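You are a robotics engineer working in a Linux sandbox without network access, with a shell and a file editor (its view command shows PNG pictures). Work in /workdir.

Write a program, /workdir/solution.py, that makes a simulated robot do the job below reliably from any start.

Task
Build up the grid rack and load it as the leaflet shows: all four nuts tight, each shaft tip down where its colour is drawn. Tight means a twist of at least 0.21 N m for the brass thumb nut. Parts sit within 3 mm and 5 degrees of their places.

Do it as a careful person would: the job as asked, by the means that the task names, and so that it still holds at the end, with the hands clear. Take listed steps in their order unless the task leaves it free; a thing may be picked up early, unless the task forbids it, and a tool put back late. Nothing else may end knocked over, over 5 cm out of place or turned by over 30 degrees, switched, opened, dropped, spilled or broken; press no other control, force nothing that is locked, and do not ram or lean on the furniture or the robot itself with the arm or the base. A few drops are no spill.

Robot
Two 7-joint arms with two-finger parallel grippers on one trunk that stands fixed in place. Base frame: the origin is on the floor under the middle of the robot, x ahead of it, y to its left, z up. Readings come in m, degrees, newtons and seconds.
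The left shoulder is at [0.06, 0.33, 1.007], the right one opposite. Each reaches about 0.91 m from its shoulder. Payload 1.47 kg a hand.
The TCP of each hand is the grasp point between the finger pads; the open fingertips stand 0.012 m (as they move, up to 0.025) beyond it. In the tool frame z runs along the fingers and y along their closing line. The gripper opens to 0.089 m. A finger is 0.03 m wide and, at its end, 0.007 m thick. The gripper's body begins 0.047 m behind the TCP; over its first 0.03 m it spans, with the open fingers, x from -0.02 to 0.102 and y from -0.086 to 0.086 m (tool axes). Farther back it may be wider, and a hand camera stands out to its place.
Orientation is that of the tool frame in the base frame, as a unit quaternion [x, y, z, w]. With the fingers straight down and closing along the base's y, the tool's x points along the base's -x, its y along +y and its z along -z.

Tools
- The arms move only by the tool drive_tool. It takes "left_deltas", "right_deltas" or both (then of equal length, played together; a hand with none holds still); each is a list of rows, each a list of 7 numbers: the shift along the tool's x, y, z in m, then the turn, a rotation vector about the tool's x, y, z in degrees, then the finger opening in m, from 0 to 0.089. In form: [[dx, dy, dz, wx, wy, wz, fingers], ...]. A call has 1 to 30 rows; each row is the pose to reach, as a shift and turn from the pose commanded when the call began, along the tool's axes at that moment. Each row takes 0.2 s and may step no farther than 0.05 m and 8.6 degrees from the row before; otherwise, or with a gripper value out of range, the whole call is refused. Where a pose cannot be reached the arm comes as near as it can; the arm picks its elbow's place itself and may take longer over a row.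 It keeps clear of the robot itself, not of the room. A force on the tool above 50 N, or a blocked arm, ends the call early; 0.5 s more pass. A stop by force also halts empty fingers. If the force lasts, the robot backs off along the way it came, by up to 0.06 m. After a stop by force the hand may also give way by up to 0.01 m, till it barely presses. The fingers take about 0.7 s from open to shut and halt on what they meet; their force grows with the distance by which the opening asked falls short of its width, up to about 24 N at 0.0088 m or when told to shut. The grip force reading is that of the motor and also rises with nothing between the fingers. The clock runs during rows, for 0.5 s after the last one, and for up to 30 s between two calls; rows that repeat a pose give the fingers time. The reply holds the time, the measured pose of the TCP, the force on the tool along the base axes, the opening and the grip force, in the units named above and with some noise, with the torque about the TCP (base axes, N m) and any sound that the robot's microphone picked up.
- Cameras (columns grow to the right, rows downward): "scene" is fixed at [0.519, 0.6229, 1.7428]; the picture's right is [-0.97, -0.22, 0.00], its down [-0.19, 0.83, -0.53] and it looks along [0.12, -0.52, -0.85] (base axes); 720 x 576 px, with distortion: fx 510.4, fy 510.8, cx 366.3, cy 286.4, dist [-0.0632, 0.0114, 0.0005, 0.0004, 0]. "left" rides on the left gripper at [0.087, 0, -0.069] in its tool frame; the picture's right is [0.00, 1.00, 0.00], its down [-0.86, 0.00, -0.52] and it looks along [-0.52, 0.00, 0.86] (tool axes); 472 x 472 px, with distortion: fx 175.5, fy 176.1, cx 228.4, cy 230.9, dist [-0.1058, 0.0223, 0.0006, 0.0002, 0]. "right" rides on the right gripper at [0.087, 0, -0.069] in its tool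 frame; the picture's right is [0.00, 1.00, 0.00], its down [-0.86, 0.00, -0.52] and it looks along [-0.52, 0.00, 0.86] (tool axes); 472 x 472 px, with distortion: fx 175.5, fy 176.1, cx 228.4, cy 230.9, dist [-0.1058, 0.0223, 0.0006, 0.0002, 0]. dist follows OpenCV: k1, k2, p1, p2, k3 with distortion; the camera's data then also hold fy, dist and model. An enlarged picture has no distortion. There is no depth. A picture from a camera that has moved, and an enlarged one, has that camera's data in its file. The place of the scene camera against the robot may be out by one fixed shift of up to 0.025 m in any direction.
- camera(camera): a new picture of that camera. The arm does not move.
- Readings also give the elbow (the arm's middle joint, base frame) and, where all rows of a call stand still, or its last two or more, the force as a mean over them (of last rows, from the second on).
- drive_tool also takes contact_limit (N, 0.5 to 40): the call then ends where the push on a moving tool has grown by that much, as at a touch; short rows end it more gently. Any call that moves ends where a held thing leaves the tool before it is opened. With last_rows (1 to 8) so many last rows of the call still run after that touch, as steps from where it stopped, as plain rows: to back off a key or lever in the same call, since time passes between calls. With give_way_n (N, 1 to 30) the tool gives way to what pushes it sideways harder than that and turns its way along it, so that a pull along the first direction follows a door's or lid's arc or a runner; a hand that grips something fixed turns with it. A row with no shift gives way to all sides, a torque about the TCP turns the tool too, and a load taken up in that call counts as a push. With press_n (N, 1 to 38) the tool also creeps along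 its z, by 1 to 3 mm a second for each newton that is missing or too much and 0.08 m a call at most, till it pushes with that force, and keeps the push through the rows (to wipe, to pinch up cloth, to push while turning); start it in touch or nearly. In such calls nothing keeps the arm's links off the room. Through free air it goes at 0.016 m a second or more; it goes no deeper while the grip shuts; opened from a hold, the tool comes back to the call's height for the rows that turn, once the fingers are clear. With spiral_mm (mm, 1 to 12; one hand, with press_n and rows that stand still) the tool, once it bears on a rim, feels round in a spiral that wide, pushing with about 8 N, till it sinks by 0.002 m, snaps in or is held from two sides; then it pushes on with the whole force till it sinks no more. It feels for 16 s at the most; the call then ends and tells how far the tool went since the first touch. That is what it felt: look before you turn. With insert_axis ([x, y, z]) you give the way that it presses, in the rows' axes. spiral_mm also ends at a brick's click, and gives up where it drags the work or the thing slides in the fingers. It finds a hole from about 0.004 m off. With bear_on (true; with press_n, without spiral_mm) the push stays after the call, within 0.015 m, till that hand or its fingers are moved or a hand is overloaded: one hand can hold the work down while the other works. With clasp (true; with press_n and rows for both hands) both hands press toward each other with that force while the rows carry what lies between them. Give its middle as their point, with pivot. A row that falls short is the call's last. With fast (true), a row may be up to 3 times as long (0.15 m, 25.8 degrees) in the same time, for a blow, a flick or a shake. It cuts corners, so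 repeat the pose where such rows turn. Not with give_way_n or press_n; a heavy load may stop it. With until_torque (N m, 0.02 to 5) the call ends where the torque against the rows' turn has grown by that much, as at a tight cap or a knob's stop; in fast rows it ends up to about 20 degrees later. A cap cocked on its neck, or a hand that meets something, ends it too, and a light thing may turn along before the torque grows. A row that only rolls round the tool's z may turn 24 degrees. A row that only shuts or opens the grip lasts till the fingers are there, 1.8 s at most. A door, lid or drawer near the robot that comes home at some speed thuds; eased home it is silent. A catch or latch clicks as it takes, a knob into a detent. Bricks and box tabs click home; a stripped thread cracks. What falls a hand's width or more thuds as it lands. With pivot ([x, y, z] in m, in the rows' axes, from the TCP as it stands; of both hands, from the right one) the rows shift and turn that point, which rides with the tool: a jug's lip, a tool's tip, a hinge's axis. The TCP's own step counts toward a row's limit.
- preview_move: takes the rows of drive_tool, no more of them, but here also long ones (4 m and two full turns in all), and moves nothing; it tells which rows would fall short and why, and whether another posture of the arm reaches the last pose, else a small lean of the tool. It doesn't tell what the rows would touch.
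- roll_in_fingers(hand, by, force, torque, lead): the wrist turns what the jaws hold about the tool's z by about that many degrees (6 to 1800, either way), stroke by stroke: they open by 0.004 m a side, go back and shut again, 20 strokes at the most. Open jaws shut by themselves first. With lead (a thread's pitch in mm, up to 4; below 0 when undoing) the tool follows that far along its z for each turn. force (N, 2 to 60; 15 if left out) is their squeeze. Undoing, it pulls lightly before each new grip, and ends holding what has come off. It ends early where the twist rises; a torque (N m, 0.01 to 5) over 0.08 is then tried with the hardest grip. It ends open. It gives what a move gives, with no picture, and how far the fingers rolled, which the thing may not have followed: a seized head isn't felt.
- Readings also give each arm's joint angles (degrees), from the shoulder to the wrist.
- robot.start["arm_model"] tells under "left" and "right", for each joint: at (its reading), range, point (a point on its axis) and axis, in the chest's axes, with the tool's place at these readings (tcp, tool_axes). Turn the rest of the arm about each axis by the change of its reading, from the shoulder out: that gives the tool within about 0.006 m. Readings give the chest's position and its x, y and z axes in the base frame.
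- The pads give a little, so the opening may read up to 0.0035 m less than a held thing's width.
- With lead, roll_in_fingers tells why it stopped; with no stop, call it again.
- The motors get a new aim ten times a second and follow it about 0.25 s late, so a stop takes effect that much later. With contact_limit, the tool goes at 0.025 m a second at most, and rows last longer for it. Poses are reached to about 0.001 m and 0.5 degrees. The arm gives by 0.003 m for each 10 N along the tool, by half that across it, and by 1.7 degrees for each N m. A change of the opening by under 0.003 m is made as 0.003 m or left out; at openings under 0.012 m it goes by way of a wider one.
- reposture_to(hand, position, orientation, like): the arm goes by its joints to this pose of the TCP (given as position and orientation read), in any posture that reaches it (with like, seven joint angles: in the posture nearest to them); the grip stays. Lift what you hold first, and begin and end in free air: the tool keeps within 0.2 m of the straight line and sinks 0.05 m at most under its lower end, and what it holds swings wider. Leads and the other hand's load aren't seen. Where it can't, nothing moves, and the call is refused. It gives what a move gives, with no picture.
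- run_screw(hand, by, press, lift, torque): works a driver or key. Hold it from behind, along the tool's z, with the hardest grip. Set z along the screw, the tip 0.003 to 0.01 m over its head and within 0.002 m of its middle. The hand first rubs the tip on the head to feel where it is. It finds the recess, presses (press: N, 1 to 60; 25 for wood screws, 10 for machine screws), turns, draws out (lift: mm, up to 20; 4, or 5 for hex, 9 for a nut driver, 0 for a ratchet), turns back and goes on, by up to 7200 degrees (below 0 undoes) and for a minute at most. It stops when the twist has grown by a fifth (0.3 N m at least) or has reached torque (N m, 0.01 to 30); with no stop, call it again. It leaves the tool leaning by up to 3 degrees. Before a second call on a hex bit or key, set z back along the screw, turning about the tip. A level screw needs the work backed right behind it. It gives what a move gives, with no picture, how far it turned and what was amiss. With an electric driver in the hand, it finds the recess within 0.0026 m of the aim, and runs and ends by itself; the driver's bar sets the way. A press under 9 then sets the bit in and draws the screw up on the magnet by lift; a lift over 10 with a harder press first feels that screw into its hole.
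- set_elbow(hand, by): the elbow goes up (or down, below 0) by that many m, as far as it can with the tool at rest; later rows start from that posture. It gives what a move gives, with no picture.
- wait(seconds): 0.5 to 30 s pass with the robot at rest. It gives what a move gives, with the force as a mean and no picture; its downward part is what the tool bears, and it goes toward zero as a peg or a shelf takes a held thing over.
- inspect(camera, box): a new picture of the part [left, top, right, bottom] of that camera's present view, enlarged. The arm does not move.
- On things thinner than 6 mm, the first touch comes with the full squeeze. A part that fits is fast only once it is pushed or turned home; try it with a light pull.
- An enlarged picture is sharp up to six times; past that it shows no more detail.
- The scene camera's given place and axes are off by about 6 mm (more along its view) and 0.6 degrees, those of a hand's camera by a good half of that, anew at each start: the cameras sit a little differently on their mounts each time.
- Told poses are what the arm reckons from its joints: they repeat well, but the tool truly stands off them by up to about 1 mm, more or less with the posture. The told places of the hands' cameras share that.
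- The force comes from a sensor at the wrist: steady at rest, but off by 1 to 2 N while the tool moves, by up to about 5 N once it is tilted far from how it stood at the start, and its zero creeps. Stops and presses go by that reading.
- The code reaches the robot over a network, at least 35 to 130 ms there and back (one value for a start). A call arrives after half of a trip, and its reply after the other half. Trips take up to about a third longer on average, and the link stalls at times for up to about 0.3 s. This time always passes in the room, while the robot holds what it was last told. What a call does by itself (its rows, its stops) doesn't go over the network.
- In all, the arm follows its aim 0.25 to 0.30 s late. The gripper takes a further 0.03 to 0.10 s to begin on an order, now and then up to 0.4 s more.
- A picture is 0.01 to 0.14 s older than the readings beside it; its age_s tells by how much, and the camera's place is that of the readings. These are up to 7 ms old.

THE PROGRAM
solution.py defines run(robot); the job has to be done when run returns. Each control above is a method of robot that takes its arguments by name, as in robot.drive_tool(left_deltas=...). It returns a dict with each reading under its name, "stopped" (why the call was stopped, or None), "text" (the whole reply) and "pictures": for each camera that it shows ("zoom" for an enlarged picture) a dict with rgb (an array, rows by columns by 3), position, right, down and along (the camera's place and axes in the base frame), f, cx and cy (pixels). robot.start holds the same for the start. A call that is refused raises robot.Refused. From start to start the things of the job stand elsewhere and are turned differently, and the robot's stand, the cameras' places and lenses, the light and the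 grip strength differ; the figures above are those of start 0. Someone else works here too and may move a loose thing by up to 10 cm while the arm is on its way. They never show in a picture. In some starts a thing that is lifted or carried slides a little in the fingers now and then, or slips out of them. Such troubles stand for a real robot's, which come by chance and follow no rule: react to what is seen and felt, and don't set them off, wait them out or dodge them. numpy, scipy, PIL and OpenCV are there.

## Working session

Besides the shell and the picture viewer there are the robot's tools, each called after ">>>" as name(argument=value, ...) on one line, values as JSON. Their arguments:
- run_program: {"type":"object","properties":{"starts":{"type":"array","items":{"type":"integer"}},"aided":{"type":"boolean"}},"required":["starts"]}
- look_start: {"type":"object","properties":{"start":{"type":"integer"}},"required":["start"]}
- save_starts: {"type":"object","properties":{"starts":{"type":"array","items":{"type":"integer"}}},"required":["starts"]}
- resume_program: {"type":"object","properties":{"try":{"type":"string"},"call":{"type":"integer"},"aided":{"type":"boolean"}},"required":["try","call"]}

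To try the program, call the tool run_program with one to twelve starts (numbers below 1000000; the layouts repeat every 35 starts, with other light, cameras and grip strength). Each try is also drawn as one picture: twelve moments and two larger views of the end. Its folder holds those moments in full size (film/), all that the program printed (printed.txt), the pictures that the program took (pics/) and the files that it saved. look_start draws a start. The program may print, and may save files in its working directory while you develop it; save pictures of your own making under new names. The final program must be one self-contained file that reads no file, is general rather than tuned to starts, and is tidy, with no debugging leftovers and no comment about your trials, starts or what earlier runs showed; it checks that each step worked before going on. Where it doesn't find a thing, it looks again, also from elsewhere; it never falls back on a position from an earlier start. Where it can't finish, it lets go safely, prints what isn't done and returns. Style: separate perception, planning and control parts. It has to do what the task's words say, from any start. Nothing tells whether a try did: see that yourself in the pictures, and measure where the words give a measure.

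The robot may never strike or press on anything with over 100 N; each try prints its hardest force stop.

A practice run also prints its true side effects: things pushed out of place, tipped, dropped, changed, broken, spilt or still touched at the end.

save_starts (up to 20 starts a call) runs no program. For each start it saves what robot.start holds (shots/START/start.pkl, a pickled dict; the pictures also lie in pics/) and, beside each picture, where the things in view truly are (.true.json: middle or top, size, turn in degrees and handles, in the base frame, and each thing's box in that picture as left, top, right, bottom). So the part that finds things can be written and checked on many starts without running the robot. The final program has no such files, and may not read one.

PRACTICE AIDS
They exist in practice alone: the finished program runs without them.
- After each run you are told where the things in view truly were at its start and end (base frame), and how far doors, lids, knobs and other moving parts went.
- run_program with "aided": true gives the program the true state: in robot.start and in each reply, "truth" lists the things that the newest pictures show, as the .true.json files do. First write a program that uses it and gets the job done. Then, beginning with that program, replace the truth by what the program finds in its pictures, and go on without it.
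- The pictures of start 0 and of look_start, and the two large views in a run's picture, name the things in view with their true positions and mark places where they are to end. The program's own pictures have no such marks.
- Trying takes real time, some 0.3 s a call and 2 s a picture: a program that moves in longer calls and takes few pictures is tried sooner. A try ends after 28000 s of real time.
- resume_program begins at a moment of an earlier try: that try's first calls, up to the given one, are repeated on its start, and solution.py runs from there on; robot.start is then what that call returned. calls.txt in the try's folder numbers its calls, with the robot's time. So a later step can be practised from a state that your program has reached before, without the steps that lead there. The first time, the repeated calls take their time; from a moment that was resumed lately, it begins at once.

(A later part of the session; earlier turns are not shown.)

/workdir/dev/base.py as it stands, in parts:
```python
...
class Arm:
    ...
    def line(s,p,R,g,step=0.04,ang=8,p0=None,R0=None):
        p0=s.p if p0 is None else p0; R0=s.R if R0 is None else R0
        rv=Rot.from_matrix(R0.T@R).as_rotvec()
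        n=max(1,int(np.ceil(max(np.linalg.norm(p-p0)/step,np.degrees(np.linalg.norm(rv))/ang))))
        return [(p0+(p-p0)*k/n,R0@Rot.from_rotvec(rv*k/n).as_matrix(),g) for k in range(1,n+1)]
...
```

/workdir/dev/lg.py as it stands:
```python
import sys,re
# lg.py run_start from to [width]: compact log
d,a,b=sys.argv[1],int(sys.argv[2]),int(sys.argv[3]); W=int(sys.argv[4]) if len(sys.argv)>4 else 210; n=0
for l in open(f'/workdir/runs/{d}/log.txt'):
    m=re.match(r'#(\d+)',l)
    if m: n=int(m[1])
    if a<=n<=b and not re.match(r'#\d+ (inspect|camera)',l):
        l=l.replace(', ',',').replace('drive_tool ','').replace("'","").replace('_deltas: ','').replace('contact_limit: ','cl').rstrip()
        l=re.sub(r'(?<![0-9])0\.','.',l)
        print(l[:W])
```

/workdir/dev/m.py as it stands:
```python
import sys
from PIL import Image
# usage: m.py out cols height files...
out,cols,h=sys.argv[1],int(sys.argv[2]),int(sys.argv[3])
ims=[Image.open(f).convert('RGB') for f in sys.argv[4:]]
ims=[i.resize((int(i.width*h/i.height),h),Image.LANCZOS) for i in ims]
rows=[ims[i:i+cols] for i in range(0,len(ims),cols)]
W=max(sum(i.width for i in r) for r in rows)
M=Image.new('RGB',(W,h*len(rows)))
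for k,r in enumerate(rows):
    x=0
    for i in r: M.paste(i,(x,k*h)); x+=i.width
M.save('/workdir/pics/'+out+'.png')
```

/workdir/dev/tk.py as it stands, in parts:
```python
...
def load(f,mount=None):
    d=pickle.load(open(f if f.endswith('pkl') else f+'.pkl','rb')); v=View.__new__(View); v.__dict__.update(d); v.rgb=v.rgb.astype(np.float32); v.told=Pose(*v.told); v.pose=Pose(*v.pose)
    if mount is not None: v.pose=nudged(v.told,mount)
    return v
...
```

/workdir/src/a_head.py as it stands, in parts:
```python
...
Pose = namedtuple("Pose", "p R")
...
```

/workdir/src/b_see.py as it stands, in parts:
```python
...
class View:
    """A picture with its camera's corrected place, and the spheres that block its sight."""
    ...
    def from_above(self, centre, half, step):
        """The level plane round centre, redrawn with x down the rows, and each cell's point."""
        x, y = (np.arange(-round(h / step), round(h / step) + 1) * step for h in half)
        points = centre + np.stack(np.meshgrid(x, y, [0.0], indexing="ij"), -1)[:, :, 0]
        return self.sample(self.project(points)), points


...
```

>>> run_program(starts=[0,3,5,6,12,15], aided=true)

```text
start 0: the program ran to its end; ended at 677 s after 358 calls; force stops 0; side effects: grid shaft is still touched; picture: runs/022_start0/film.png
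truly, at the start (base frame, m): grid plate middle [0.73, 0.41, 0.763], turned -90.0 degrees; tall spacer middle [0.582, 0.487, 0.799], turned -90.0 degrees; tall spacer middle [0.582, 0.422, 0.799], turned -90.0 degrees; tall spacer middle [0.582, 0.357, 0.799], turned -90.0 degrees; tall spacer middle [0.582, 0.292, 0.799], turned -90.0 degrees; red banded shaft middle [0.66, -0.14, 0.78], turned 0.0 degrees; blue banded shaft middle [0.66, -0.198, 0.78], turned 0.0 degrees; blue banded shaft middle [0.66, -0.256, 0.78], turned 0.0 degrees; red banded shaft middle [0.66, -0.314, 0.78], turned 0.0 degrees; blue banded shaft middle [0.66, -0.372, 0.78], turned 0.0 degrees; red banded shaft middle [0.66, -0.43, 0.78], turned 0.0 degrees; brass thumb nut middle [0.561, 0.2, 0.747], turned 134.0 degrees; brass thumb nut middle [0.583, 0.147, 0.747], turned 173.0 degrees; brass thumb nut middle [0.55, -0.004, 0.747], turned -95.0 degrees; brass thumb nut middle [0.819, -0.169, 0.747], turned 11.0 degrees
truly, at the end (base frame, m): grid plate middle [0.72, 0.08, 0.888], turned -90.0 degrees; tall spacer middle [0.646, 0.199, 0.834], turned -112.0 degrees; tall spacer middle [0.646, -0.039, 0.834], turned -127.0 degrees; tall spacer middle [0.794, 0.2, 0.834], turned -102.0 degrees; tall spacer middle [0.794, -0.039, 0.834], turned -114.0 degrees; red banded shaft middle [0.66, -0.14, 0.78], turned -8.0 degrees; blue banded shaft middle [0.765, 0.077, 0.873], turned 109.0 degrees; blue banded shaft middle [0.66, -0.256, 0.78], turned 0.0 degrees; red banded shaft middle [0.763, 0.002, 0.848], turned 101.0 degrees; blue banded shaft middle [0.66, -0.372, 0.78], turned 0.0 degrees; red banded shaft middle [0.66, -0.43, 0.78], turned 0.0 degrees; brass thumb nut middle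 [0.646, 0.199, 0.905], turned 136.0 degrees; brass thumb nut middle [0.646, -0.039, 0.905], turned 160.0 degrees; brass thumb nut middle [0.794, 0.199, 0.897], turned -90.0 degrees; brass thumb nut middle [0.794, -0.039, 0.905], turned 21.0 degrees; leaflet middle [1.056, -0.068, 0.873], turned -97.0 degrees
! load_shaft 277 the fingers missed the part
! load_shaft 358 the part did not go in
Not done: the part did not go in

start 3: the program ran to its end; ended at 1077 s after 582 calls; force stops 0; side effects: grid nut on the floor; picture: runs/022_start3/film.png
truly, at the start (base frame, m): grid plate middle [0.73, 0.41, 0.763], turned -90.0 degrees; tall spacer middle [0.582, 0.487, 0.799], turned -90.0 degrees; tall spacer middle [0.582, 0.422, 0.799], turned -90.0 degrees; tall spacer middle [0.582, 0.357, 0.799], turned -90.0 degrees; tall spacer middle [0.582, 0.292, 0.799], turned -90.0 degrees; red banded shaft middle [0.66, -0.14, 0.78], turned 0.0 degrees; blue banded shaft middle [0.66, -0.198, 0.78], turned 0.0 degrees; blue banded shaft middle [0.66, -0.256, 0.78], turned 0.0 degrees; red banded shaft middle [0.66, -0.314, 0.78], turned 0.0 degrees; blue banded shaft middle [0.66, -0.372, 0.78], turned 0.0 degrees; red banded shaft middle [0.66, -0.43, 0.78], turned 0.0 degrees; brass thumb nut middle [0.576, 0.177, 0.747], turned 24.0 degrees; brass thumb nut middle [0.563, -0.005, 0.747], turned 173.0 degrees; brass thumb nut middle [0.593, 0.052, 0.747], turned 130.0 degrees; brass thumb nut middle [0.573, -0.085, 0.747], turned -106.0 degrees
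truly, at the end (base frame, m): grid plate middle [0.721, 0.079, 0.888], turned -90.0 degrees; tall spacer middle [0.646, 0.2, 0.834], turned -111.0 degrees; tall spacer middle [0.646, -0.039, 0.834], turned -127.0 degrees; tall spacer middle [0.794, -0.039, 0.834], turned -115.0 degrees; red banded shaft middle [0.763, 0.002, 0.848], turned 103.0 degrees; blue banded shaft middle [0.763, 0.078, 0.848], turned 106.0 degrees; blue banded shaft middle [0.655, -0.156, 0.763], turned 21.0 degrees; red banded shaft middle [0.682, -0.001, 0.848], turned 100.0 degrees; blue banded shaft middle [0.764, 0.157, 0.848], turned 114.0 degrees; red banded shaft middle [0.68, 0.158, 0.848], turned 110.0 degrees; brass thumb nut middle [0.794, 0.199, 0.897], turned -5.0 degrees; brass thumb nut middle [-2.532, 0.522, 0.014], turned 164.0 degrees; brass thumb nut middle [0.646, 0.199, 0.905], turned 135.0 degrees; brass thumb nut middle [0.794, -0.039, 0.905], turned -54.0 degrees
! start_nut 263 the held part left the fingers
! start_nut 311 no nut was found
! start_nut 321 no nut was found
! start_nut 331 no nut was found
! start_nut 341 no nut was found
skip no nut was found
! load_shaft 408 the held part left the fingers
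! load_shaft 513 the fingers did not get down beside the shaft
! load_shaft 524 the fingers missed the part
! load_shaft 536 the fingers did not get down beside the shaft
! load_shaft 547 the fingers missed the part
skip the fingers missed the part
all done

start 5: the program ran to its end; ended at 617 s after 340 calls; force stops 0; side effects: grid shaft is still touched; picture: runs/022_start5/film.png
truly, at the start (base frame, m): grid plate middle [0.73, 0.36, 0.763], turned -90.0 degrees; tall spacer middle [0.582, 0.437, 0.799], turned -90.0 degrees; tall spacer middle [0.582, 0.372, 0.799], turned -90.0 degrees; tall spacer middle [0.582, 0.307, 0.799], turned -90.0 degrees; tall spacer middle [0.582, 0.242, 0.799], turned -90.0 degrees; red banded shaft middle [0.66, -0.19, 0.78], turned 0.0 degrees; blue banded shaft middle [0.66, -0.248, 0.78], turned 0.0 degrees; blue banded shaft middle [0.66, -0.306, 0.78], turned 0.0 degrees; red banded shaft middle [0.66, -0.364, 0.78], turned 0.0 degrees; blue banded shaft middle [0.66, -0.422, 0.78], turned 0.0 degrees; red banded shaft middle [0.66, -0.48, 0.78], turned 0.0 degrees; brass thumb nut middle [0.57, 0.123, 0.747], turned -30.0 degrees; brass thumb nut middle [0.647, 0.235, 0.747], turned -141.0 degrees; brass thumb nut middle [0.581, 0.021, 0.747], turned -88.0 degrees; brass thumb nut middle [0.594, -0.04, 0.747], turned 60.0 degrees
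truly, at the end (base frame, m): grid plate middle [0.72, 0.03, 0.888], turned -90.0 degrees; tall spacer middle [0.646, -0.089, 0.834], turned -132.0 degrees; tall spacer middle [0.608, 0.18, 0.751], turned 177.0 degrees; tall spacer middle [0.795, -0.089, 0.834], turned -111.0 degrees; red banded shaft middle [0.764, -0.048, 0.875], turned 98.0 degrees; blue banded shaft middle [0.66, -0.248, 0.78], turned 0.0 degrees; blue banded shaft middle [0.66, -0.306, 0.78], turned 0.0 degrees; red banded shaft middle [0.66, -0.364, 0.78], turned 0.0 degrees; blue banded shaft middle [0.66, -0.422, 0.78], turned 0.0 degrees; red banded shaft middle [0.66, -0.48, 0.78], turned 0.0 degrees; brass thumb nut middle [0.794, 0.149, 0.897], turned -78.0 degrees; brass thumb nut middle [0.646, 0.149, 0.905], turned -144.0 degrees; brass thumb nut middle [0.794, -0.089, 0.905], turned -87.0 degrees; brass thumb nut middle [0.646, -0.089, 0.905], turned 47.0 degrees; leaflet middle [1.029, 0.043, 0.873], turned -69.0 degrees
! fit_spacer 90 the held part left the fingers
! fit_spacer 112 no spacer was found
! fit_spacer 116 no spacer was found
! fit_spacer 120 no spacer was found
! fit_spacer 124 no spacer was found
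skip no spacer was found
! load_shaft 340 the part did not go in
Not done: the part did not go in

start 6: the program ran to its end; ended at 1079 s after 575 calls; force stops 0; side effects: none; picture: runs/022_start6/film.png
truly, at the start (base frame, m): grid plate middle [0.73, 0.41, 0.763], turned -90.0 degrees; tall spacer middle [0.582, 0.487, 0.799], turned -90.0 degrees; tall spacer middle [0.582, 0.422, 0.799], turned -90.0 degrees; tall spacer middle [0.582, 0.357, 0.799], turned -90.0 degrees; tall spacer middle [0.582, 0.292, 0.799], turned -90.0 degrees; red banded shaft middle [0.66, -0.14, 0.78], turned 0.0 degrees; blue banded shaft middle [0.66, -0.198, 0.78], turned 0.0 degrees; blue banded shaft middle [0.66, -0.256, 0.78], turned 0.0 degrees; red banded shaft middle [0.66, -0.314, 0.78], turned 0.0 degrees; blue banded shaft middle [0.66, -0.372, 0.78], turned 0.0 degrees; red banded shaft middle [0.66, -0.43, 0.78], turned 0.0 degrees; brass thumb nut middle [0.57, 0.042, 0.747], turned -96.0 degrees; brass thumb nut middle [0.564, -0.018, 0.747], turned -70.0 degrees; brass thumb nut middle [0.571, -0.082, 0.747], turned -118.0 degrees; brass thumb nut middle [0.54, -0.179, 0.747], turned 3.0 degrees
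truly, at the end (base frame, m): grid plate middle [0.721, 0.08, 0.888], turned -90.0 degrees; tall spacer middle [0.659, 0.192, 0.834], turned -111.0 degrees; tall spacer middle [0.646, -0.04, 0.834], turned -127.0 degrees; tall spacer middle [0.794, 0.199, 0.834], turned -102.0 degrees; tall spacer middle [0.794, -0.039, 0.834], turned -115.0 degrees; red banded shaft middle [0.764, -0.001, 0.848], turned 101.0 degrees; blue banded shaft middle [0.761, 0.082, 0.848], turned 107.0 degrees; blue banded shaft middle [0.761, 0.159, 0.848], turned 112.0 degrees; red banded shaft middle [0.682, -0.001, 0.848], turned 98.0 degrees; blue banded shaft middle [0.68, 0.08, 0.848], turned 104.0 degrees; red banded shaft middle [0.679, 0.159, 0.848], turned 109.0 degrees; brass thumb nut middle [0.794, 0.199, 0.897], turned -105.0 degrees; brass thumb nut middle [0.646, 0.199, 0.905], turned -47.0 degrees; brass thumb nut middle [0.794, -0.039, 0.905], turned -75.0 degrees; brass thumb nut middle [0.646, -0.039, 0.905], turned 33.0 degrees
! fit_spacer 179 the spacer is not on its stud
! fit_spacer 185 no spacer was found
! fit_spacer 189 no spacer was found
! fit_spacer 193 no spacer was found
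skip no spacer was found
all done

start 12: the program ran to its end; ended at 975 s after 511 calls; force stops 0; side effects: grid spacer on the floor; picture: runs/022_start12/film.png
truly, at the start (base frame, m): grid plate middle [0.73, 0.41, 0.763], turned -90.0 degrees; tall spacer middle [0.582, 0.487, 0.799], turned -90.0 degrees; tall spacer middle [0.582, 0.422, 0.799], turned -90.0 degrees; tall spacer middle [0.582, 0.357, 0.799], turned -90.0 degrees; tall spacer middle [0.582, 0.292, 0.799], turned -90.0 degrees; red banded shaft middle [0.66, -0.14, 0.78], turned 0.0 degrees; blue banded shaft middle [0.66, -0.198, 0.78], turned 0.0 degrees; blue banded shaft middle [0.66, -0.256, 0.78], turned 0.0 degrees; red banded shaft middle [0.66, -0.314, 0.78], turned 0.0 degrees; blue banded shaft middle [0.66, -0.372, 0.78], turned 0.0 degrees; red banded shaft middle [0.66, -0.43, 0.78], turned 0.0 degrees; brass thumb nut middle [0.867, 0.199, 0.747], turned -29.0 degrees; brass thumb nut middle [0.572, 0.096, 0.747], turned -152.0 degrees; brass thumb nut middle [0.546, 0.235, 0.747], turned 61.0 degrees; brass thumb nut middle [0.569, -0.066, 0.747], turned -120.0 degrees
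truly, at the end (base frame, m): grid plate middle [0.721, 0.08, 0.888], turned -90.0 degrees; tall spacer middle [0.646, -0.039, 0.834], turned -131.0 degrees; tall spacer middle [0.62, 0.633, 0.012], turned -115.0 degrees; tall spacer middle [0.795, 0.199, 0.834], turned -102.0 degrees; tall spacer middle [0.794, -0.04, 0.834], turned -114.0 degrees; red banded shaft middle [0.764, 0.002, 0.848], turned 100.0 degrees; blue banded shaft middle [0.679, 0.081, 0.848], turned 104.0 degrees; blue banded shaft middle [0.763, 0.081, 0.848], turned 108.0 degrees; red banded shaft middle [0.678, 0.002, 0.848], turned 100.0 degrees; blue banded shaft middle [0.765, 0.159, 0.848], turned 113.0 degrees; red banded shaft middle [0.681, 0.16, 0.848], turned 110.0 degrees; brass thumb nut middle [0.646, 0.199, 0.897], turned 59.0 degrees; brass thumb nut middle [0.794, 0.199, 0.897], turned 41.0 degrees; brass thumb nut middle [0.646, -0.039, 0.905], turned -114.0 degrees
! free_nuts 80 the held part left the fingers
! fit_spacer 125 the held part left the fingers
! fit_spacer 149 no spacer was found
! fit_spacer 153 no spacer was found
! fit_spacer 157 no spacer was found
! fit_spacer 161 no spacer was found
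skip no spacer was found
! start_nut 257 the left hand did not get where it was sent (stopped in row 
! load_shaft 338 the fingers missed the part
all done

start 15: the program ran to its end; ended at 231 s after 140 calls; force stops 0; side effects: grid plate is still touched; picture: runs/022_start15/film.png
truly, at the start (base frame, m): grid plate middle [0.73, 0.46, 0.763], turned -90.0 degrees; tall spacer middle [0.582, 0.537, 0.799], turned -90.0 degrees; tall spacer middle [0.582, 0.472, 0.799], turned -90.0 degrees; tall spacer middle [0.582, 0.407, 0.799], turned -90.0 degrees; tall spacer middle [0.582, 0.342, 0.799], turned -90.0 degrees; red banded shaft middle [0.66, -0.09, 0.78], turned 0.0 degrees; blue banded shaft middle [0.66, -0.148, 0.78], turned 0.0 degrees; blue banded shaft middle [0.66, -0.206, 0.78], turned 0.0 degrees; red banded shaft middle [0.66, -0.264, 0.78], turned 0.0 degrees; blue banded shaft middle [0.66, -0.322, 0.78], turned 0.0 degrees; red banded shaft middle [0.66, -0.38, 0.78], turned 0.0 degrees; brass thumb nut middle [0.522, 0.314, 0.747], turned 45.0 degrees; brass thumb nut middle [0.576, 0.089, 0.747], turned 106.0 degrees; brass thumb nut middle [0.579, 0.19, 0.747], turned -140.0 degrees; brass thumb nut middle [0.542, -0.031, 0.747], turned -140.0 degrees
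truly, at the end (base frame, m): grid plate middle [0.7, 0.179, 0.929], turned -90.0 degrees; tall spacer middle [0.646, 0.25, 0.834], turned -109.0 degrees; tall spacer middle [0.646, 0.011, 0.834], turned -127.0 degrees; tall spacer middle [0.794, 0.249, 0.834], turned -101.0 degrees; tall spacer middle [0.794, 0.011, 0.834], turned -118.0 degrees; red banded shaft middle [0.66, -0.09, 0.78], turned 0.0 degrees; blue banded shaft middle [0.66, -0.148, 0.78], turned 0.0 degrees; blue banded shaft middle [0.66, -0.206, 0.78], turned 0.0 degrees; red banded shaft middle [0.66, -0.264, 0.78], turned 0.0 degrees; blue banded shaft middle [0.66, -0.322, 0.78], turned 0.0 degrees; red banded shaft middle [0.66, -0.38, 0.78], turned 0.0 degrees; brass thumb nut middle [0.522, 0.314, 0.747], turned 45.0 degrees; brass thumb nut middle [0.576, 0.089, 0.747], turned 106.0 degrees; brass thumb nut middle [0.579, 0.19, 0.747], turned -140.0 degrees; brass thumb nut middle [0.542, -0.031, 0.747], turned -140.0 degrees; leaflet middle [0.993, 0.065, 0.873], turned -77.0 degrees
! fit_plate 123 the held part left the fingers
! fit_plate 140 the grid plate is not seen in the hand
Not done: the grid plate is not seen in the hand
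```

```bash
cd /workdir; for x in "3 263" "3 408" "5 90" "12 80" "12 125" "15 123"; do set -- $x; echo "-- s$1"; python3 dev/lg.py 022_start$1 $(($2-3)) $2 150 | grep '^#' | sed 's/stopped in row/ROW/; s/ (.* hand).*//'; done; cat runs/022_start3/calls.txt | sed -n '262,264p' | cut -c1-300
```

```text
-- s3
#260 t483 {left13,cl4.0} p[.5572,-.0007,.7693] q[29,38,6,130,6,-33,-8] F[-.4,.1,-.3] T[-.05,-.1,.03] w.0364 g.1
#261 t485 {left1} p[.5575,-.0007,.7698] q[28,38,7,130,5,-33,-7] F[.2,.0,1.3] T[-.01,-.17,.06] w.028 g27.8
#262 t486 {left5} p[.5564,-.0005,.819] q[28,29,7,133,6,-27,-7] F[-.7,.0,-.8] T[-.02,-.13,.05] w.028 g28.4
#263 t488 {left14} p[.566,.0357,.902] q[26,13,6,136,8,-15,-7] F[-.3,-.3,-.3] T[.0,-.09,.05] w.0 g22.8 heard: thud | ROW 5
-- s3
#405 t738 {right11,cl5.0} p[.6763,-.2551,.7766] q[7,42,0,88,0,50,8] F[-.2,.1,.2] T[.0,-.02,-.02] w.0484 g.1
#406 t739 {right1} p[.6763,-.2559,.7767] q[6,42,0,89,0,49,7] F[1.2,-2.0,.4] T[-.06,.01,.46] w.0319 g28.1
#407 t742 {right7} p[.6758,-.2559,.8761] q[7,34,0,85,0,62,8] F[.1,.4,-9.0] T[-.05,.1,-.02] w.0316 g27.9
#408 t746 {right24} p[.6344,-.122,1.0039] q[-26,17,33,114,80,52,-108] F[-.3,1.4,-.7] T[.04,-.04,-.12] w.0 g23.1 heard: thud | ROW 18 (right
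-- s5
#87 t136 {left10,cl5.0} p[.5831,.3737,.8401] q[-12,21,5,150,-4,-42,-2] F[.4,-.5,-.5] T[.05,-.03,.05] w.0448 g.1
#88 t137 {left1} p[.5832,.3736,.8403] q[-12,21,5,150,-4,-42,-2] F[.5,-.7,-.5] T[.04,-.04,.05] w.0224 g28.4
#89 t140 {left7} p[.5829,.3729,.8898] q[-13,10,6,151,-6,-33,1] F[.5,-.3,-1.6] T[.04,-.03,.04] w.0224 g28.0
#90 t142 {left19} p[.5941,.222,.9333] q[2,5,12,148,8,-24,-6] F[.6,-.9,-.6] T[.07,-.02,.08] w.0 g22.7 ROW 7
-- s12
#77 t135 {left13,cl4.0} p[.8774,.2215,.7713] q[-13,76,35,54,-2,20,-49] F[1.0,-.2,.9] T[.11,.14,-.04] w.0367 g.0
#78 t136 {left1} p[.8776,.2215,.7711] q[-13,77,36,55,-2,20,-50] F[1.5,-.7,2.7] T[.12,.14,-.04] w.0275 g27.6
#79 t138 {left5} p[.877,.2211,.8199] q[-14,70,35,58,-2,22,-47] F[1.1,-.2,.2] T[.09,.13,-.06] w.0275 g27.6
#80 t139 {left26} p[.8772,.2217,.9133] q[-14,61,35,58,-1,30,-43] F[.7,-.2,.7] T[.1,.09,-.01] w.0 g23.1 ROW 5
-- s12
#122 t212 {left9,cl5.0} p[.5817,.4221,.8396] q[17,27,-36,147,-26,-46,24] F[1.1,-.3,1.0] T[.07,.16,.01] w.0448 g.2
#123 t213 {left1} p[.5818,.4222,.8409] q[17,27,-36,147,-26,-46,24] F[.8,-.2,1.6] T[.08,.17,.02] w.0223 g27.7
#124 t215 {left7} p[.5814,.4223,.8899] q[18,15,-38,148,-29,-36,22] F[1.2,-.5,.1] T[.08,.17,.03] w.0223 g28.1
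#125 t220 {left19} p[.6123,-.0148,1.0185] q[26,11,4,121,-18,-4,16] F[1.6,.2,1.2] T[.12,.21,-.09] w.0 g21.6 heard: thud,thud,thud,thud | ROW
-- s15
#120 t200 {left1} p[.7297,.4701,.8014] q[-24,61,16,54,1,71,-106] F[.0,-.3,.4] T[.06,-.02,.0] w.076 g.1
#121 t203 {left9,cl5.0} p[.7302,.4604,.7678] q[-24,62,16,56,1,67,-106] F[-.3,-.4,.2] T[.06,-.04,.03] w.076 g.1
#122 t205 {left1} p[.7302,.4614,.7666] q[-24,62,16,57,0,66,-106] F[-.6,.9,.4] T[.33,-.67,.12] w.0515 g23.5
#123 t206 {left5} p[.7302,.4608,.8074] q[-24,59,16,56,1,70,-105] F[-.1,-.1,.0] T[.02,-.02,.0] w.0 g19.6 ROW 5
262 486.3 s drive_tool
263 488.2 s drive_tool
264 489.8 s drive_tool
```

View /workdir/runs/022_start3/film.png

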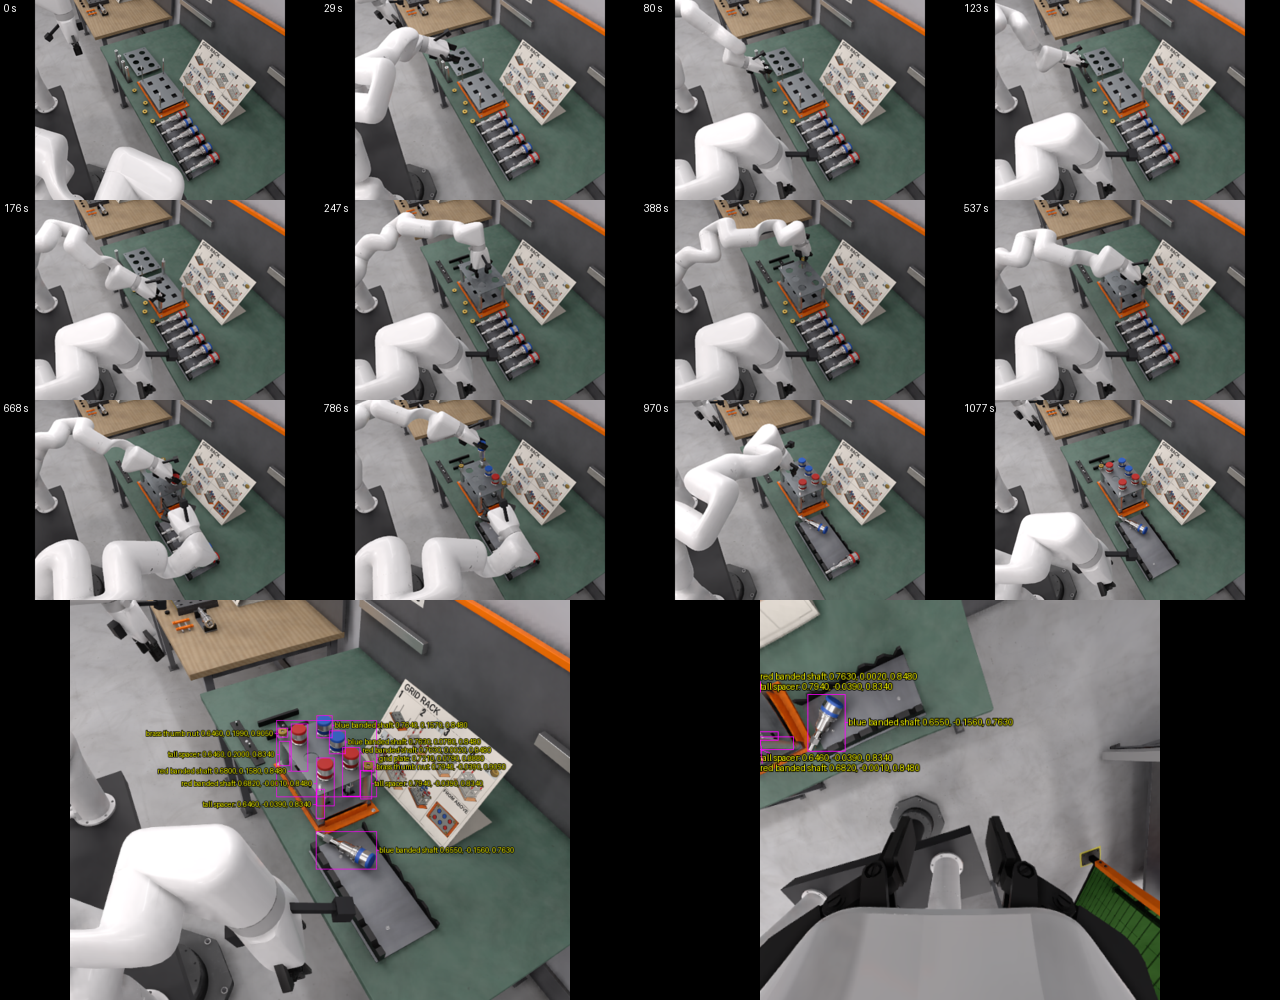

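```bash
cd /workdir && echo s12; python3 dev/lg.py 022_start12 44 100 150 | grep -v '^#.*{left[0-9]*} ' | sed 's/ F\[.*//' ; python3 dev/lg.py 022_start12 250 258 200 | tail -8;  echo s15; python3 dev/lg.py 022_start15 124 140 150 | sed 's/ T\[.*\]//' | tail -22
```

```text
s12
>> find_nuts  -> [P([865.8,197.8,754.7] [.0,.0,.0]) P([568.2,-66.1,754.7] [.0,.0,.0]) P([571.3,95.3,754.7] [.0,.0,.0]) P([545.6,234.6,754.7] [.0,.0,.0
>> find_nuts  -> [P([865.8,200.1,754.7] [.0,.0,.0]) P([571.8,97.1,754.7] [.0,.0,.0]) P([545.9,236.0,754.7] [.0,.0,.0])]
>> find_spacers  -> [P([581.6,423.2,851.7] [.0,.0,.0]) P([581.6,357.4,851.7] [.0,.0,.0]) P([581.4,488.2,851.7] [.0,.0,.0]) P([581.7,292.5,851.7] [.0,.
>> find_plate  -> P([729.7,410.4,764.5] [.0,.0,.0])
== free_nuts []
== drag_nut [P([865.8,200.1,754.7] [.0,.0,.0])]
   T thumb nut [.867,.199,.747] yaw -29.0 tilt 0 [.74,.755]
   T thumb nut [.867,.199,.747] yaw -29.0 tilt 0 [.74,.755]
>> find_nuts  -> [P([866.2,199.3,754.7] [.0,.0,.0])]
#56 t92 {left16,cl3.0} p[.8649,.2167,.7758] q[-14,72,34,64,21,14,4]
#57 t95 {left14,cl12.0} p[.895,.2423,.7758] q[-10,79,30,45,19,24,8]
>> find_nuts  -> [P([866.5,197.4,754.7] [.0,.0,.0])]
== drag_nut [P([866.5,197.4,754.7] [.0,.0,.0])]
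   T thumb nut [.867,.196,.747] yaw -49.0 tilt 0 [.74,.755]
   T thumb nut [.867,.196,.747] yaw -49.0 tilt 0 [.74,.755]
>> find_nuts  -> [P([866.5,196.6,754.7] [.0,.0,.0])]
#69 t120 {left17,cl3.0} p[.8633,.2122,.776] q[-19,74,43,66,20,9,-17]
#70 t123 {left14,cl12.0} p[.8936,.2378,.7766] q[-14,80,39,50,18,19,-14]
   T thumb nut [.884,.215,.747] yaw -51.0 tilt 0 [.74,.755]
>> find_nuts  -> [P([883.8,215.4,754.7] [.0,.0,.0])]
   T thumb nut [.884,.215,.747] yaw -51.0 tilt 0 [.74,.755]
>> find_nuts  -> [P([884.0,215.5,754.7] [.0,.0,.0])]
#77 t135 {left13,cl4.0} p[.8774,.2215,.7713] q[-13,76,35,54,-2,20,-49]
!! free_nuts the held part left the fingers
== free_nuts []
== fit_spacer [[.074 -.119]]
#82 t145 reposture_to {hand: left} p[.5817,.2934,1.0789] q[-79,-22,62,117,-120,-33,128]
   T ll spacer [.582,.292,.799] yaw -90.0 tilt 0 [.746,.852]
>> locate [[581.7,292.5,851.7]] -> [581.6,292.6,853.9]
#86 t151 {left10,cl5.0} p[.581,.2924,.839] q[-16,12,19,133,-169,17,166]
>> locate [[793.6,-38.4,905.7]] -> [794.2,-39.0,905.7]
   T ll spacer [.759,-.021,.976] yaw -115.0 tilt 1 [.922,1.029]
>> locate [[758.8,-21.0,1030.3]] -> [758.8,-21.1,1029.3]
>> locate [[757.9,-21.5,923.3]] -> [757.9,-21.5,923.3]
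#94 t165 {left7,cl4.0} p[.7935,-.0391,.9899] q[-7,60,59,68,-83,31,42]
#95 t170 {left24,cl7.0} p[.7942,-.0391,.8744] q[-4,68,50,66,-96,22,55]
   T ll spacer [.794,-.04,.834] yaw -114.0 tilt 0 [.78,.887]
>> locate [[793.6,-38.4,885.7]] -> [793.6,-39.7,885.7]
== fit_spacer [[.074 .119]]
#100 t177 reposture_to {hand: left} p[.5821,.3568,1.0797] q[6,-19,-9,143,-6,4,3]
== start_nut [[[.074 -.119] [-.074 -.119] [-.074 .119]]]
#255 t530 {left10} p[.8664,.2746,.8209] q[-8,59,16,74,-5,4,-15] F[1.3,-.1,1.0] T[.07,.19,-.04] w.0367 g.0
   T thumb nut [.879,.271,.747] yaw 56.0 tilt 180 [.74,.755]
>> find_nuts  -> []
#257 t532 {left20} p[.8428,.2889,.8276] q[-7,53,12,78,-5,13,-12] F[1.0,2.2,-3.4] T[.2,-.08,-.16] w.0884 g.0 stops so far: 1 | stopped in row 6 (left hand): the arm was blocked (hand on something outsi
!! start_nut the left hand did not get where it was sent (stopped in row 6 (left hand): the arm was blocked (hand on something outside); the commanded pose is now the measured one)
== start_nut [[[.074 -.119] [-.074 -.119] [-.074 .119]]]
#258 t534 {left2} p[.8647,.2713,.819] q[-8,60,17,73,-4,6,-14] F[1.2,-.3,1.1] T[.11,.19,-.01] w.0367 g.1 stops so far: 1
s15
>> find_nuts  -> [P([579.2,190.4,755.2] [.0,.0,.0]) P([523.1,313.7,755.2] [.0,.0,.0])]
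>> find_spacers  -> []
>> find_plate  -> P([732.4,454.9,764.6] [.0,.0,-.5])
#128 t214 {left3} p[.6245,.4342,.9651] q[-16,7,6,116,-2,37,2] F[-.2,-.2,.1] w.0888 g.1
   T rid plate [.732,.455,.763] yaw -91.0 tilt 0 [.762,.765]
>> find_plate  -> P([732.1,455.2,765.1] [.0,.0,-.5])
>> plate_lean  -> [int64 int64]
#130 t219 {left15} p[.7325,.4678,.8169] q[-27,61,22,52,-4,73,-104] F[.0,-.2,.6] w.0755 g.0
>> fit  -> [P([732.1,455.0,765.1] [.0,.0,-.6]) .6744]
#132 t220 {left1} p[.7319,.4658,.8025] q[-26,62,22,53,-5,71,-104] F[-.1,-.3,.5] w.0755 g.0
#133 t222 {left10,cl5.0} p[.7324,.4556,.7667] q[-26,64,21,55,-5,67,-104] F[-.1,-.3,.3] w.0755 g.0
#134 t224 {left1} p[.7317,.456,.7663] q[-26,64,21,55,-5,67,-104] F[-.7,2.2,2.2] w.0515 g22.8
#135 t226 {left5} p[.7317,.4551,.8066] q[-26,60,22,54,-5,71,-103] F[-.1,-.2,-8.9] w.0515 g22.8
>> fit  -> [P([731.6,453.6,804.3] [-2.1,-.2,-.5]) .7451]
>> held_plate  -> P([.8,.1,2.7] [-120.3,120.3,-13.2])
#137 t231 {left20} p[.6998,.1823,.9384] q[-8,40,26,70,-4,70,-77] F[-.1,-.3,-8.3] w.0504 g20.9
   T ll spacer [.794,.011,.834] yaw -118.0 tilt 0 [.78,.887]
>> locate [[795.0,11.2,906.2]] -> None
   T ll spacer [.646,.011,.834] yaw -127.0 tilt 0 [.78,.887]
>> locate [[647.0,10.9,906.2]] -> None
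>> fit  -> [P([699.8,178.4,937.8] [.0,-5.1,-1.9]) .2662]
!! fit_plate the grid plate is not seen in the hand
```

```bash
cd /workdir && echo s6; python3 dev/lg.py 022_start6 160 179 150 | sed 's/ q\[[^]]*\]//; s/ T\[.*\]//; s/stopped in row/R/; s/(left hand): //' ; echo s0; python3 dev/lg.py 022_start0 318 358 150 | sed 's/ q\[[^]]*\]//; s/ T\[.*\]//; s/stopped in row/R/; s/(left hand): //' | head -40
```

```text
s6
#160 t238 {left1} p[.6558,.1941,1.0047] F[.6,.1,-1.5] w.0224 g28.1
#161 t239 {left1} p[.6394,.1957,1.0048] F[.5,.0,-1.2] w.0224 g27.6
#162 t240 {left1} p[.64,.1966,1.0044] F[.7,.9,-1.2] w.0224 g27.9
#163 t241 {left7,cl4.0} p[.6403,.1966,1.0029] F[.9,.3,-.3] w.0224 g28.5 R 5 CONTAC
#164 t242 {left1} p[.6403,.1967,1.0045] F[.6,.5,-1.3] w.0224 g28.3
#165 t243 {left1} p[.6562,.1922,1.0042] F[.4,.1,-1.1] w.0224 g28.0
#166 t244 {left1} p[.6578,.1924,1.005] F[.2,.0,-1.1] w.0224 g28.0
#167 t246 {left8,cl4.0} p[.658,.1929,1.0028] F[.9,.4,-.2] w.0224 g27.7 R 5 CONTACT
#168 t247 {left1} p[.6578,.1929,1.0042] F[.6,.4,-1.1] w.0224 g28.2
#169 t248 {left2} p[.637,.1968,1.0045] F[.5,.1,-1.1] w.0224 g28.2
#170 t249 {left1} p[.6383,.1963,1.005] F[.8,-.2,-.6] w.0224 g27.8
#171 t251 {left8,cl4.0} p[.6382,.1963,1.0029] F[.9,-.2,.0] w.0224 g27.7 R 5 CONTACT
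#172 t252 {left1} p[.6378,.1971,1.0044] F[.4,.0,-1.2] w.0224 g27.9
#173 t253 {left2} p[.6591,.1919,1.0044] F[.1,-.4,-1.1] w.0224 g27.6
#174 t254 {left1} p[.6592,.192,1.0056] F[.4,-.4,-.9] w.0224 g27.6
#175 t256 {left8,cl4.0} p[.66,.1917,.9901] F[1.9,-1.0,-1.3] w.0224 g28.1
#176 t262 {left24,cl7.0} p[.6596,.1914,.8744] F[2.2,-1.2,.7] w.0224 g27.8
#177 t263 {left1} p[.6588,.1927,.8739] F[.4,.4,-.2] w.0448 g.0
#178 t264 {left2} p[.6581,.1933,.9331] F[.6,.2,.0] w.0448 g.1
   T ll spacer [.659,.192,.834] yaw -111.0 tilt 0 [.78,.887]
>> locate [[646.4,199.3,885.6]] -> None
!! fit_spacer the spacer is not on its stud
== fit_spacer [[-.074 .119]]
s0
   T ded shaft [.622,-.079,1.029] yaw 85.0 tilt 0 [.938,1.119]
>> locate [[620.0,-80.0,1120.0]] -> [621.4,-80.1,1114.8]
#319 t607 {left1} p[.6219,-.0801,1.1392] F[-.3,.8,.2] w.0577 g.1
#320 t609 {left7,cl5.0} p[.6218,-.0802,1.1062] F[-.1,.8,.2] w.0577 g.0
   T ded shaft [.622,-.079,1.029] yaw 85.0 tilt 0 [.938,1.119]
>> locate [[621.4,-80.1,1114.8]] -> [621.2,-80.6,1115.6]
#322 t610 {left1} p[.6217,-.0804,1.1074] F[.2,.7,.1] w.0577 g.1
#323 t611 {left1} p[.6216,-.0805,1.1074] F[.7,2.8,.4] w.0433 g23.9
#324 t613 {right1} p[.6208,-.0763,1.0451] F[-.3,2.2,.3] w.0605 g.1
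#325 t615 {right5} p[.6066,-.226,1.045] F[-.4,1.9,.2] w.0605 g.1
#326 t618 {left13} p[.7618,.0787,1.0723] F[-.5,.8,-7.5] w.0429 g23.6
   T ded shaft [.761,.079,.989] yaw 108.0 tilt 1 [.898,1.079]
>> locate [[761.4,79.4,1083.4]] -> [760.8,77.6,1073.3]
#328 t620 {left1} p[.7632,.0806,1.0799] F[.0,.1,-8.5] w.0429 g23.4
#329 t620 {left1} p[.7627,.0803,1.0801] F[-.2,.4,-8.4] w.0429 g23.4
#330 t624 {left14,cl4.0} p[.7628,.0794,1.0523] F[-.6,.7,-8.6] w.0429 g24.1
#331 t626 {left8} p[.7627,.0793,1.0516] F[-.3,.3,-8.3] w.0429 g23.2
#332 t627 {left1} p[.7626,.0796,1.0519] F[-.3,.5,-8.2] w.0429 g23.4
#333 t631 {left18,cl5.0} p[.7633,.0804,.9636] F[.0,.5,-8.5] w.0429 g23.9
#334 t635 {left17,cl5.0} p[.764,.08,.9369] F[.4,.3,-5.2] w.0429 g23.2 R 17 CONTACT
#335 t638 {left6} p[.7642,.0808,.9613] F[.0,.5,-8.5] w.0429 g24.0
#336 t638 {left1} p[.7651,.0795,.9637] F[-.1,.4,-8.6] w.0429 g23.6
#337 t642 {left17,cl5.0} p[.7647,.0794,.937] F[.3,.7,-7.0] w.0429 g23.6 R 16 CONTACT
#338 t644 {left6} p[.7649,.079,.9626] F[.1,.6,-8.8] w.0429 g23.8
#339 t646 {left1} p[.7604,.0808,.9649] F[-.5,.3,-8.6] w.0429 g23.8
#340 t646 {left1} p[.7614,.0806,.963] F[-.3,.3,-8.9] w.0429 g23.0
#341 t650 {left17,cl5.0} p[.7612,.0806,.937] F[.6,.3,-5.5] w.0429 g23.9 R 17 CONTAC
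#342 t652 {left6} p[.7605,.0806,.9623] F[-.4,.7,-8.8] w.0429 g23.4
#343 t654 {left1} p[.7657,.0825,.9633] F[.1,.8,-8.4] w.0429 g23.6
#344 t654 {left1} p[.7639,.0805,.9637] F[-.2,.9,-8.5] w.0429 g23.7
#345 t656 {left17,cl5.0} p[.7643,.0813,.9591] F[-.6,.5,-5.2] w.0429 g22.7 R 6 CONTACT
#346 t658 {left1} p[.7642,.0806,.9623] F[-.2,.8,-8.7] w.0429 g23.2
#347 t659 {left1} p[.7626,.0823,.9632] F[-.7,.5,-9.0] w.0429 g23.6
#348 t660 {left1} p[.7633,.0824,.9639] F[-.2,.5,-8.2] w.0429 g23.6
#349 t664 {left17,cl5.0} p[.7619,.0816,.9373] F[.3,-1.4,-4.6] w.0429 g23.8 R 17 CON
#350 t666 {left6} p[.7623,.0822,.9632] F[.0,.3,-8.5] w.0429 g23.4
#351 t666 {left1} p[.7613,.0792,.9619] F[-.2,.1,-9.1] w.0429 g23.2
#352 t667 {left1} p[.7618,.0775,.9644] F[-.2,.2,-8.9] w.0429 g24.0
#353 t671 {left18,cl5.0} p[.762,.079,.9375] F[.3,.7,-5.0] w.0429 g23.7 R 18 CONTACT
#354 t673 {left6} p[.7616,.0793,.9626] F[-.3,.5,-8.6] w.0429 g22.7
```

```bash
cd /workdir && ls runs/022_start6 runs/022_start6/film | head -30 | tr '\n' ' '; python3 - <<'E'
import json
T=json.load(open('/workdir/shots/0/pics/'+[f for f in __import__('os').listdir('/workdir/shots/0/pics') if 'true' in f][0]))
T=T if isinstance(T,list) else T['things']
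for t in T[:12]:
    if 'shaft' in t['name'] or 'place' in str(t): print(t); break
print({k for t in T for k in t})
E
grep -a "T ll spacer\|>> locate" runs/022_start6/log.txt | sed -n '1,40p' | sed 's/, /,/g' | cut -c1-100 | awk '/9[0-9][0-9]\]|,1\.0|102|103/' | head -30
```

```text
runs/022_start6: calls.txt film film.png log.txt pics printed.txt solution.py views.pkl  runs/022_start6/film: 00_0s.png 01_32s.png 02_70s.png 03_133s.png 04_194s.png 05_266s.png 06_371s.png 07_516s.png 08_671s.png 09_829s.png 10_970s.png 11_1079s.png {'name': 'red banded shaft', 'centre': [0.66, -0.14, 0.78], 'size': [0.047, 0.047, 0.18], 'yaw': 0.0, 'tilt': 90, 'foot_top_z': [0.756, 0.804], 'box': [335, 198, 411, 223]}
{'name', 'yaw', 'tilt', 'foot_top_z', 'box', 'size', 'centre'}
   T ll spacer [0.759,-0.02,0.977] yaw -114.0 tilt 0 [0.923,1.03]
>> locate [[760.5,-19.9,1031.6]] -> [760.2,-20.0,1030.2]
   T ll spacer [0.754,0.207,0.976] yaw -102.0 tilt 0 [0.923,1.03]
>> locate [[755.7,207.1,1030.9]] -> [755.2,206.6,1030.5]
   T ll spacer [0.794,0.199,0.834] yaw -102.0 tilt 0 [0.78,0.887]
   T ll spacer [0.61,-0.018,0.975] yaw -128.0 tilt 0 [0.922,1.028]
>> locate [[611.1,-18.4,1029.9]] -> [611.0,-18.0,1028.5]
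   T ll spacer [0.607,0.21,0.976] yaw -111.0 tilt 0 [0.922,1.029]
>> locate [[608.0,207.1,1032.1]] -> [607.7,209.6,1029.7]
   T ll spacer [0.794,0.199,0.834] yaw -102.0 tilt 0 [0.78,0.887]
   T ll spacer [0.794,0.199,0.834] yaw -102.0 tilt 0 [0.78,0.887]
```

View /workdir/runs/022_start6/film.png

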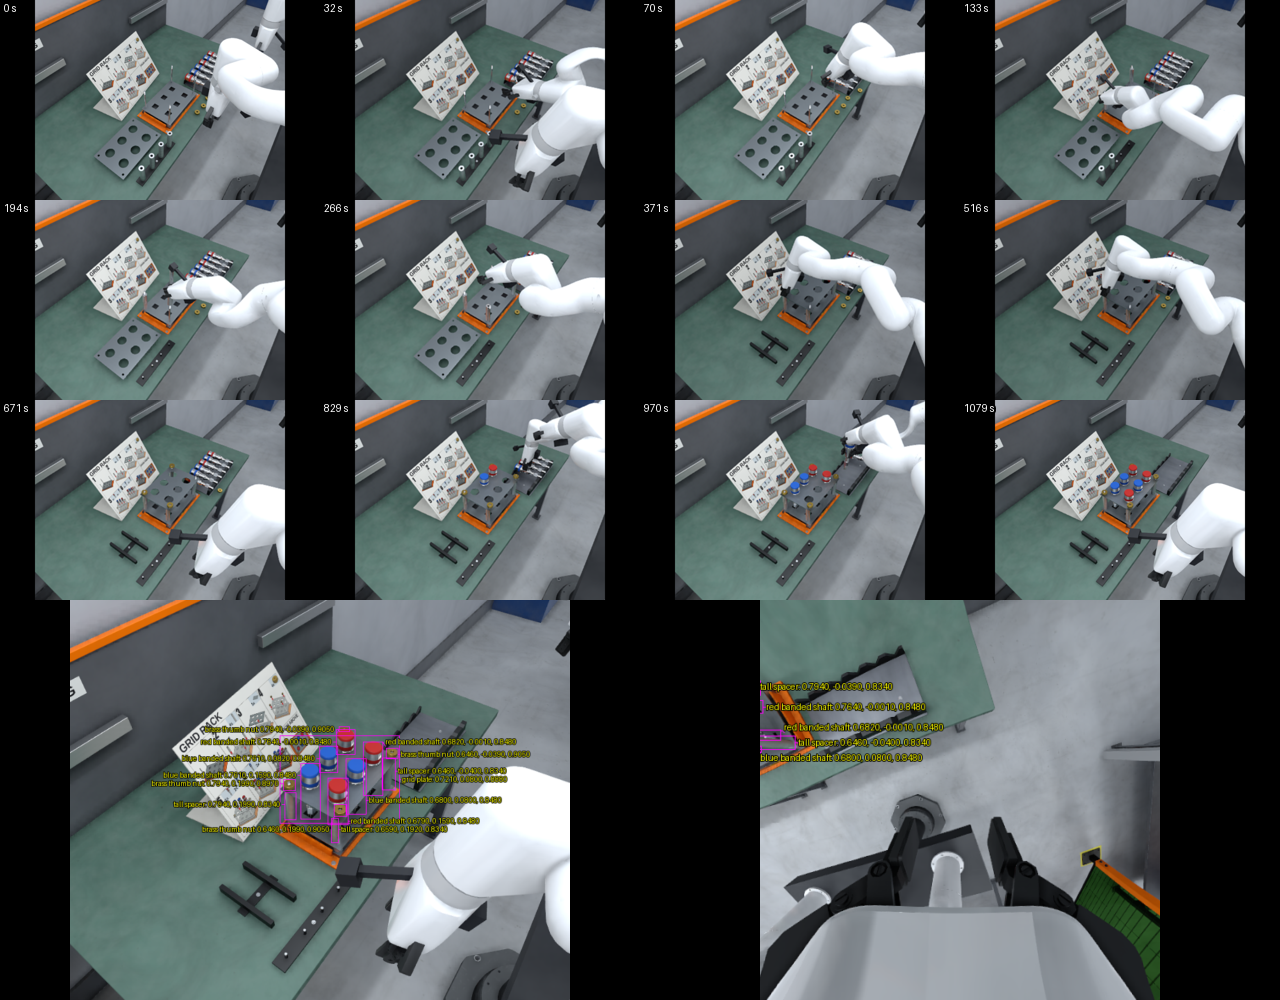

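```bash
cd /workdir && cat >> dev/tk.py <<'E'
def views(run):
    out={}
    with open(f'/workdir/runs/{run}/views.pkl','rb') as f:
        while True:
            try: n,d=pickle.load(f)
            except EOFError: return out
            out[n]=d
def mkview(d):
    v=View.__new__(View); v.__dict__.update(d); v.rgb=cv2.imdecode(d['rgb'],1).astype(np.float32); v.told=Pose(*v.told); v.pose=Pose(*v.pose); v.tool=Pose(*v.tool); return v
E
grep -an "load_shaft\|find_shafts" runs/022_start6/log.txt | head -5 | cut -c1-150; python3 - <<'E'
exec(open('/workdir/dev/tk.py').read())
V=views('020_start0') if 0 else views('022_start6')
import re
L=open('/workdir/runs/022_start6/log.txt').read()
i=L.rindex('== load_shaft'); ns=[int(x) for x in re.findall(r'#(\d+) inspect',L[i:])]; print(ns)
v=mkview(V[ns[0]])
im,pts=v.from_above(np.array([.66,-.43,.78]),(.11,.035),.00025)
im=np.nan_to_num(im).astype(np.uint8).transpose(1,0,2).copy()
for k in range(0,181,10):
    c=int(round((.75-k/1000-.55)/.00025)); cv2.line(im,(c,0),(c,12 if k%50 else 30),(255,255,0),1)
Image.fromarray(im).save('/workdir/pics/a.png')
Image.open('/workdir/runs/022_start6/film/11_1079s.png').crop((280,170,480,370)).resize((600,600),Image.LANCZOS).save('/workdir/pics/b.png')
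E
python3 dev/m.py m 2 300 pics/a.png pics/b.png
```

```text
31:>> find_shafts  -> [[blue P([748.6,-255.8,779.3] [-0.5,90.0,0.5])] [blue P([748.4,-197.7,779.3] [-1.0,90.0,1.0])] [blue P([748.8,-371.6,779.3] [-0.
521:== load_shaft [[0.0413 -0.0792] red]
527:>> find_shafts  -> [[red P([748.8,-140.2,779.3] [0.4,90.0,-0.4])] [blue P([748.8,-197.9,779.3] [-0.4,90.0,0.4])]]
561:== load_shaft [[0.0413 0] blue]
565:>> find_shafts  -> [[blue P([748.6,-198.3,779.3] [-0.0,90.0,0.0])] [blue P([748.8,-255.8,779.3] [-0.1,90.0,0.1])]]
[545, 552, 555, 561, 573]
```

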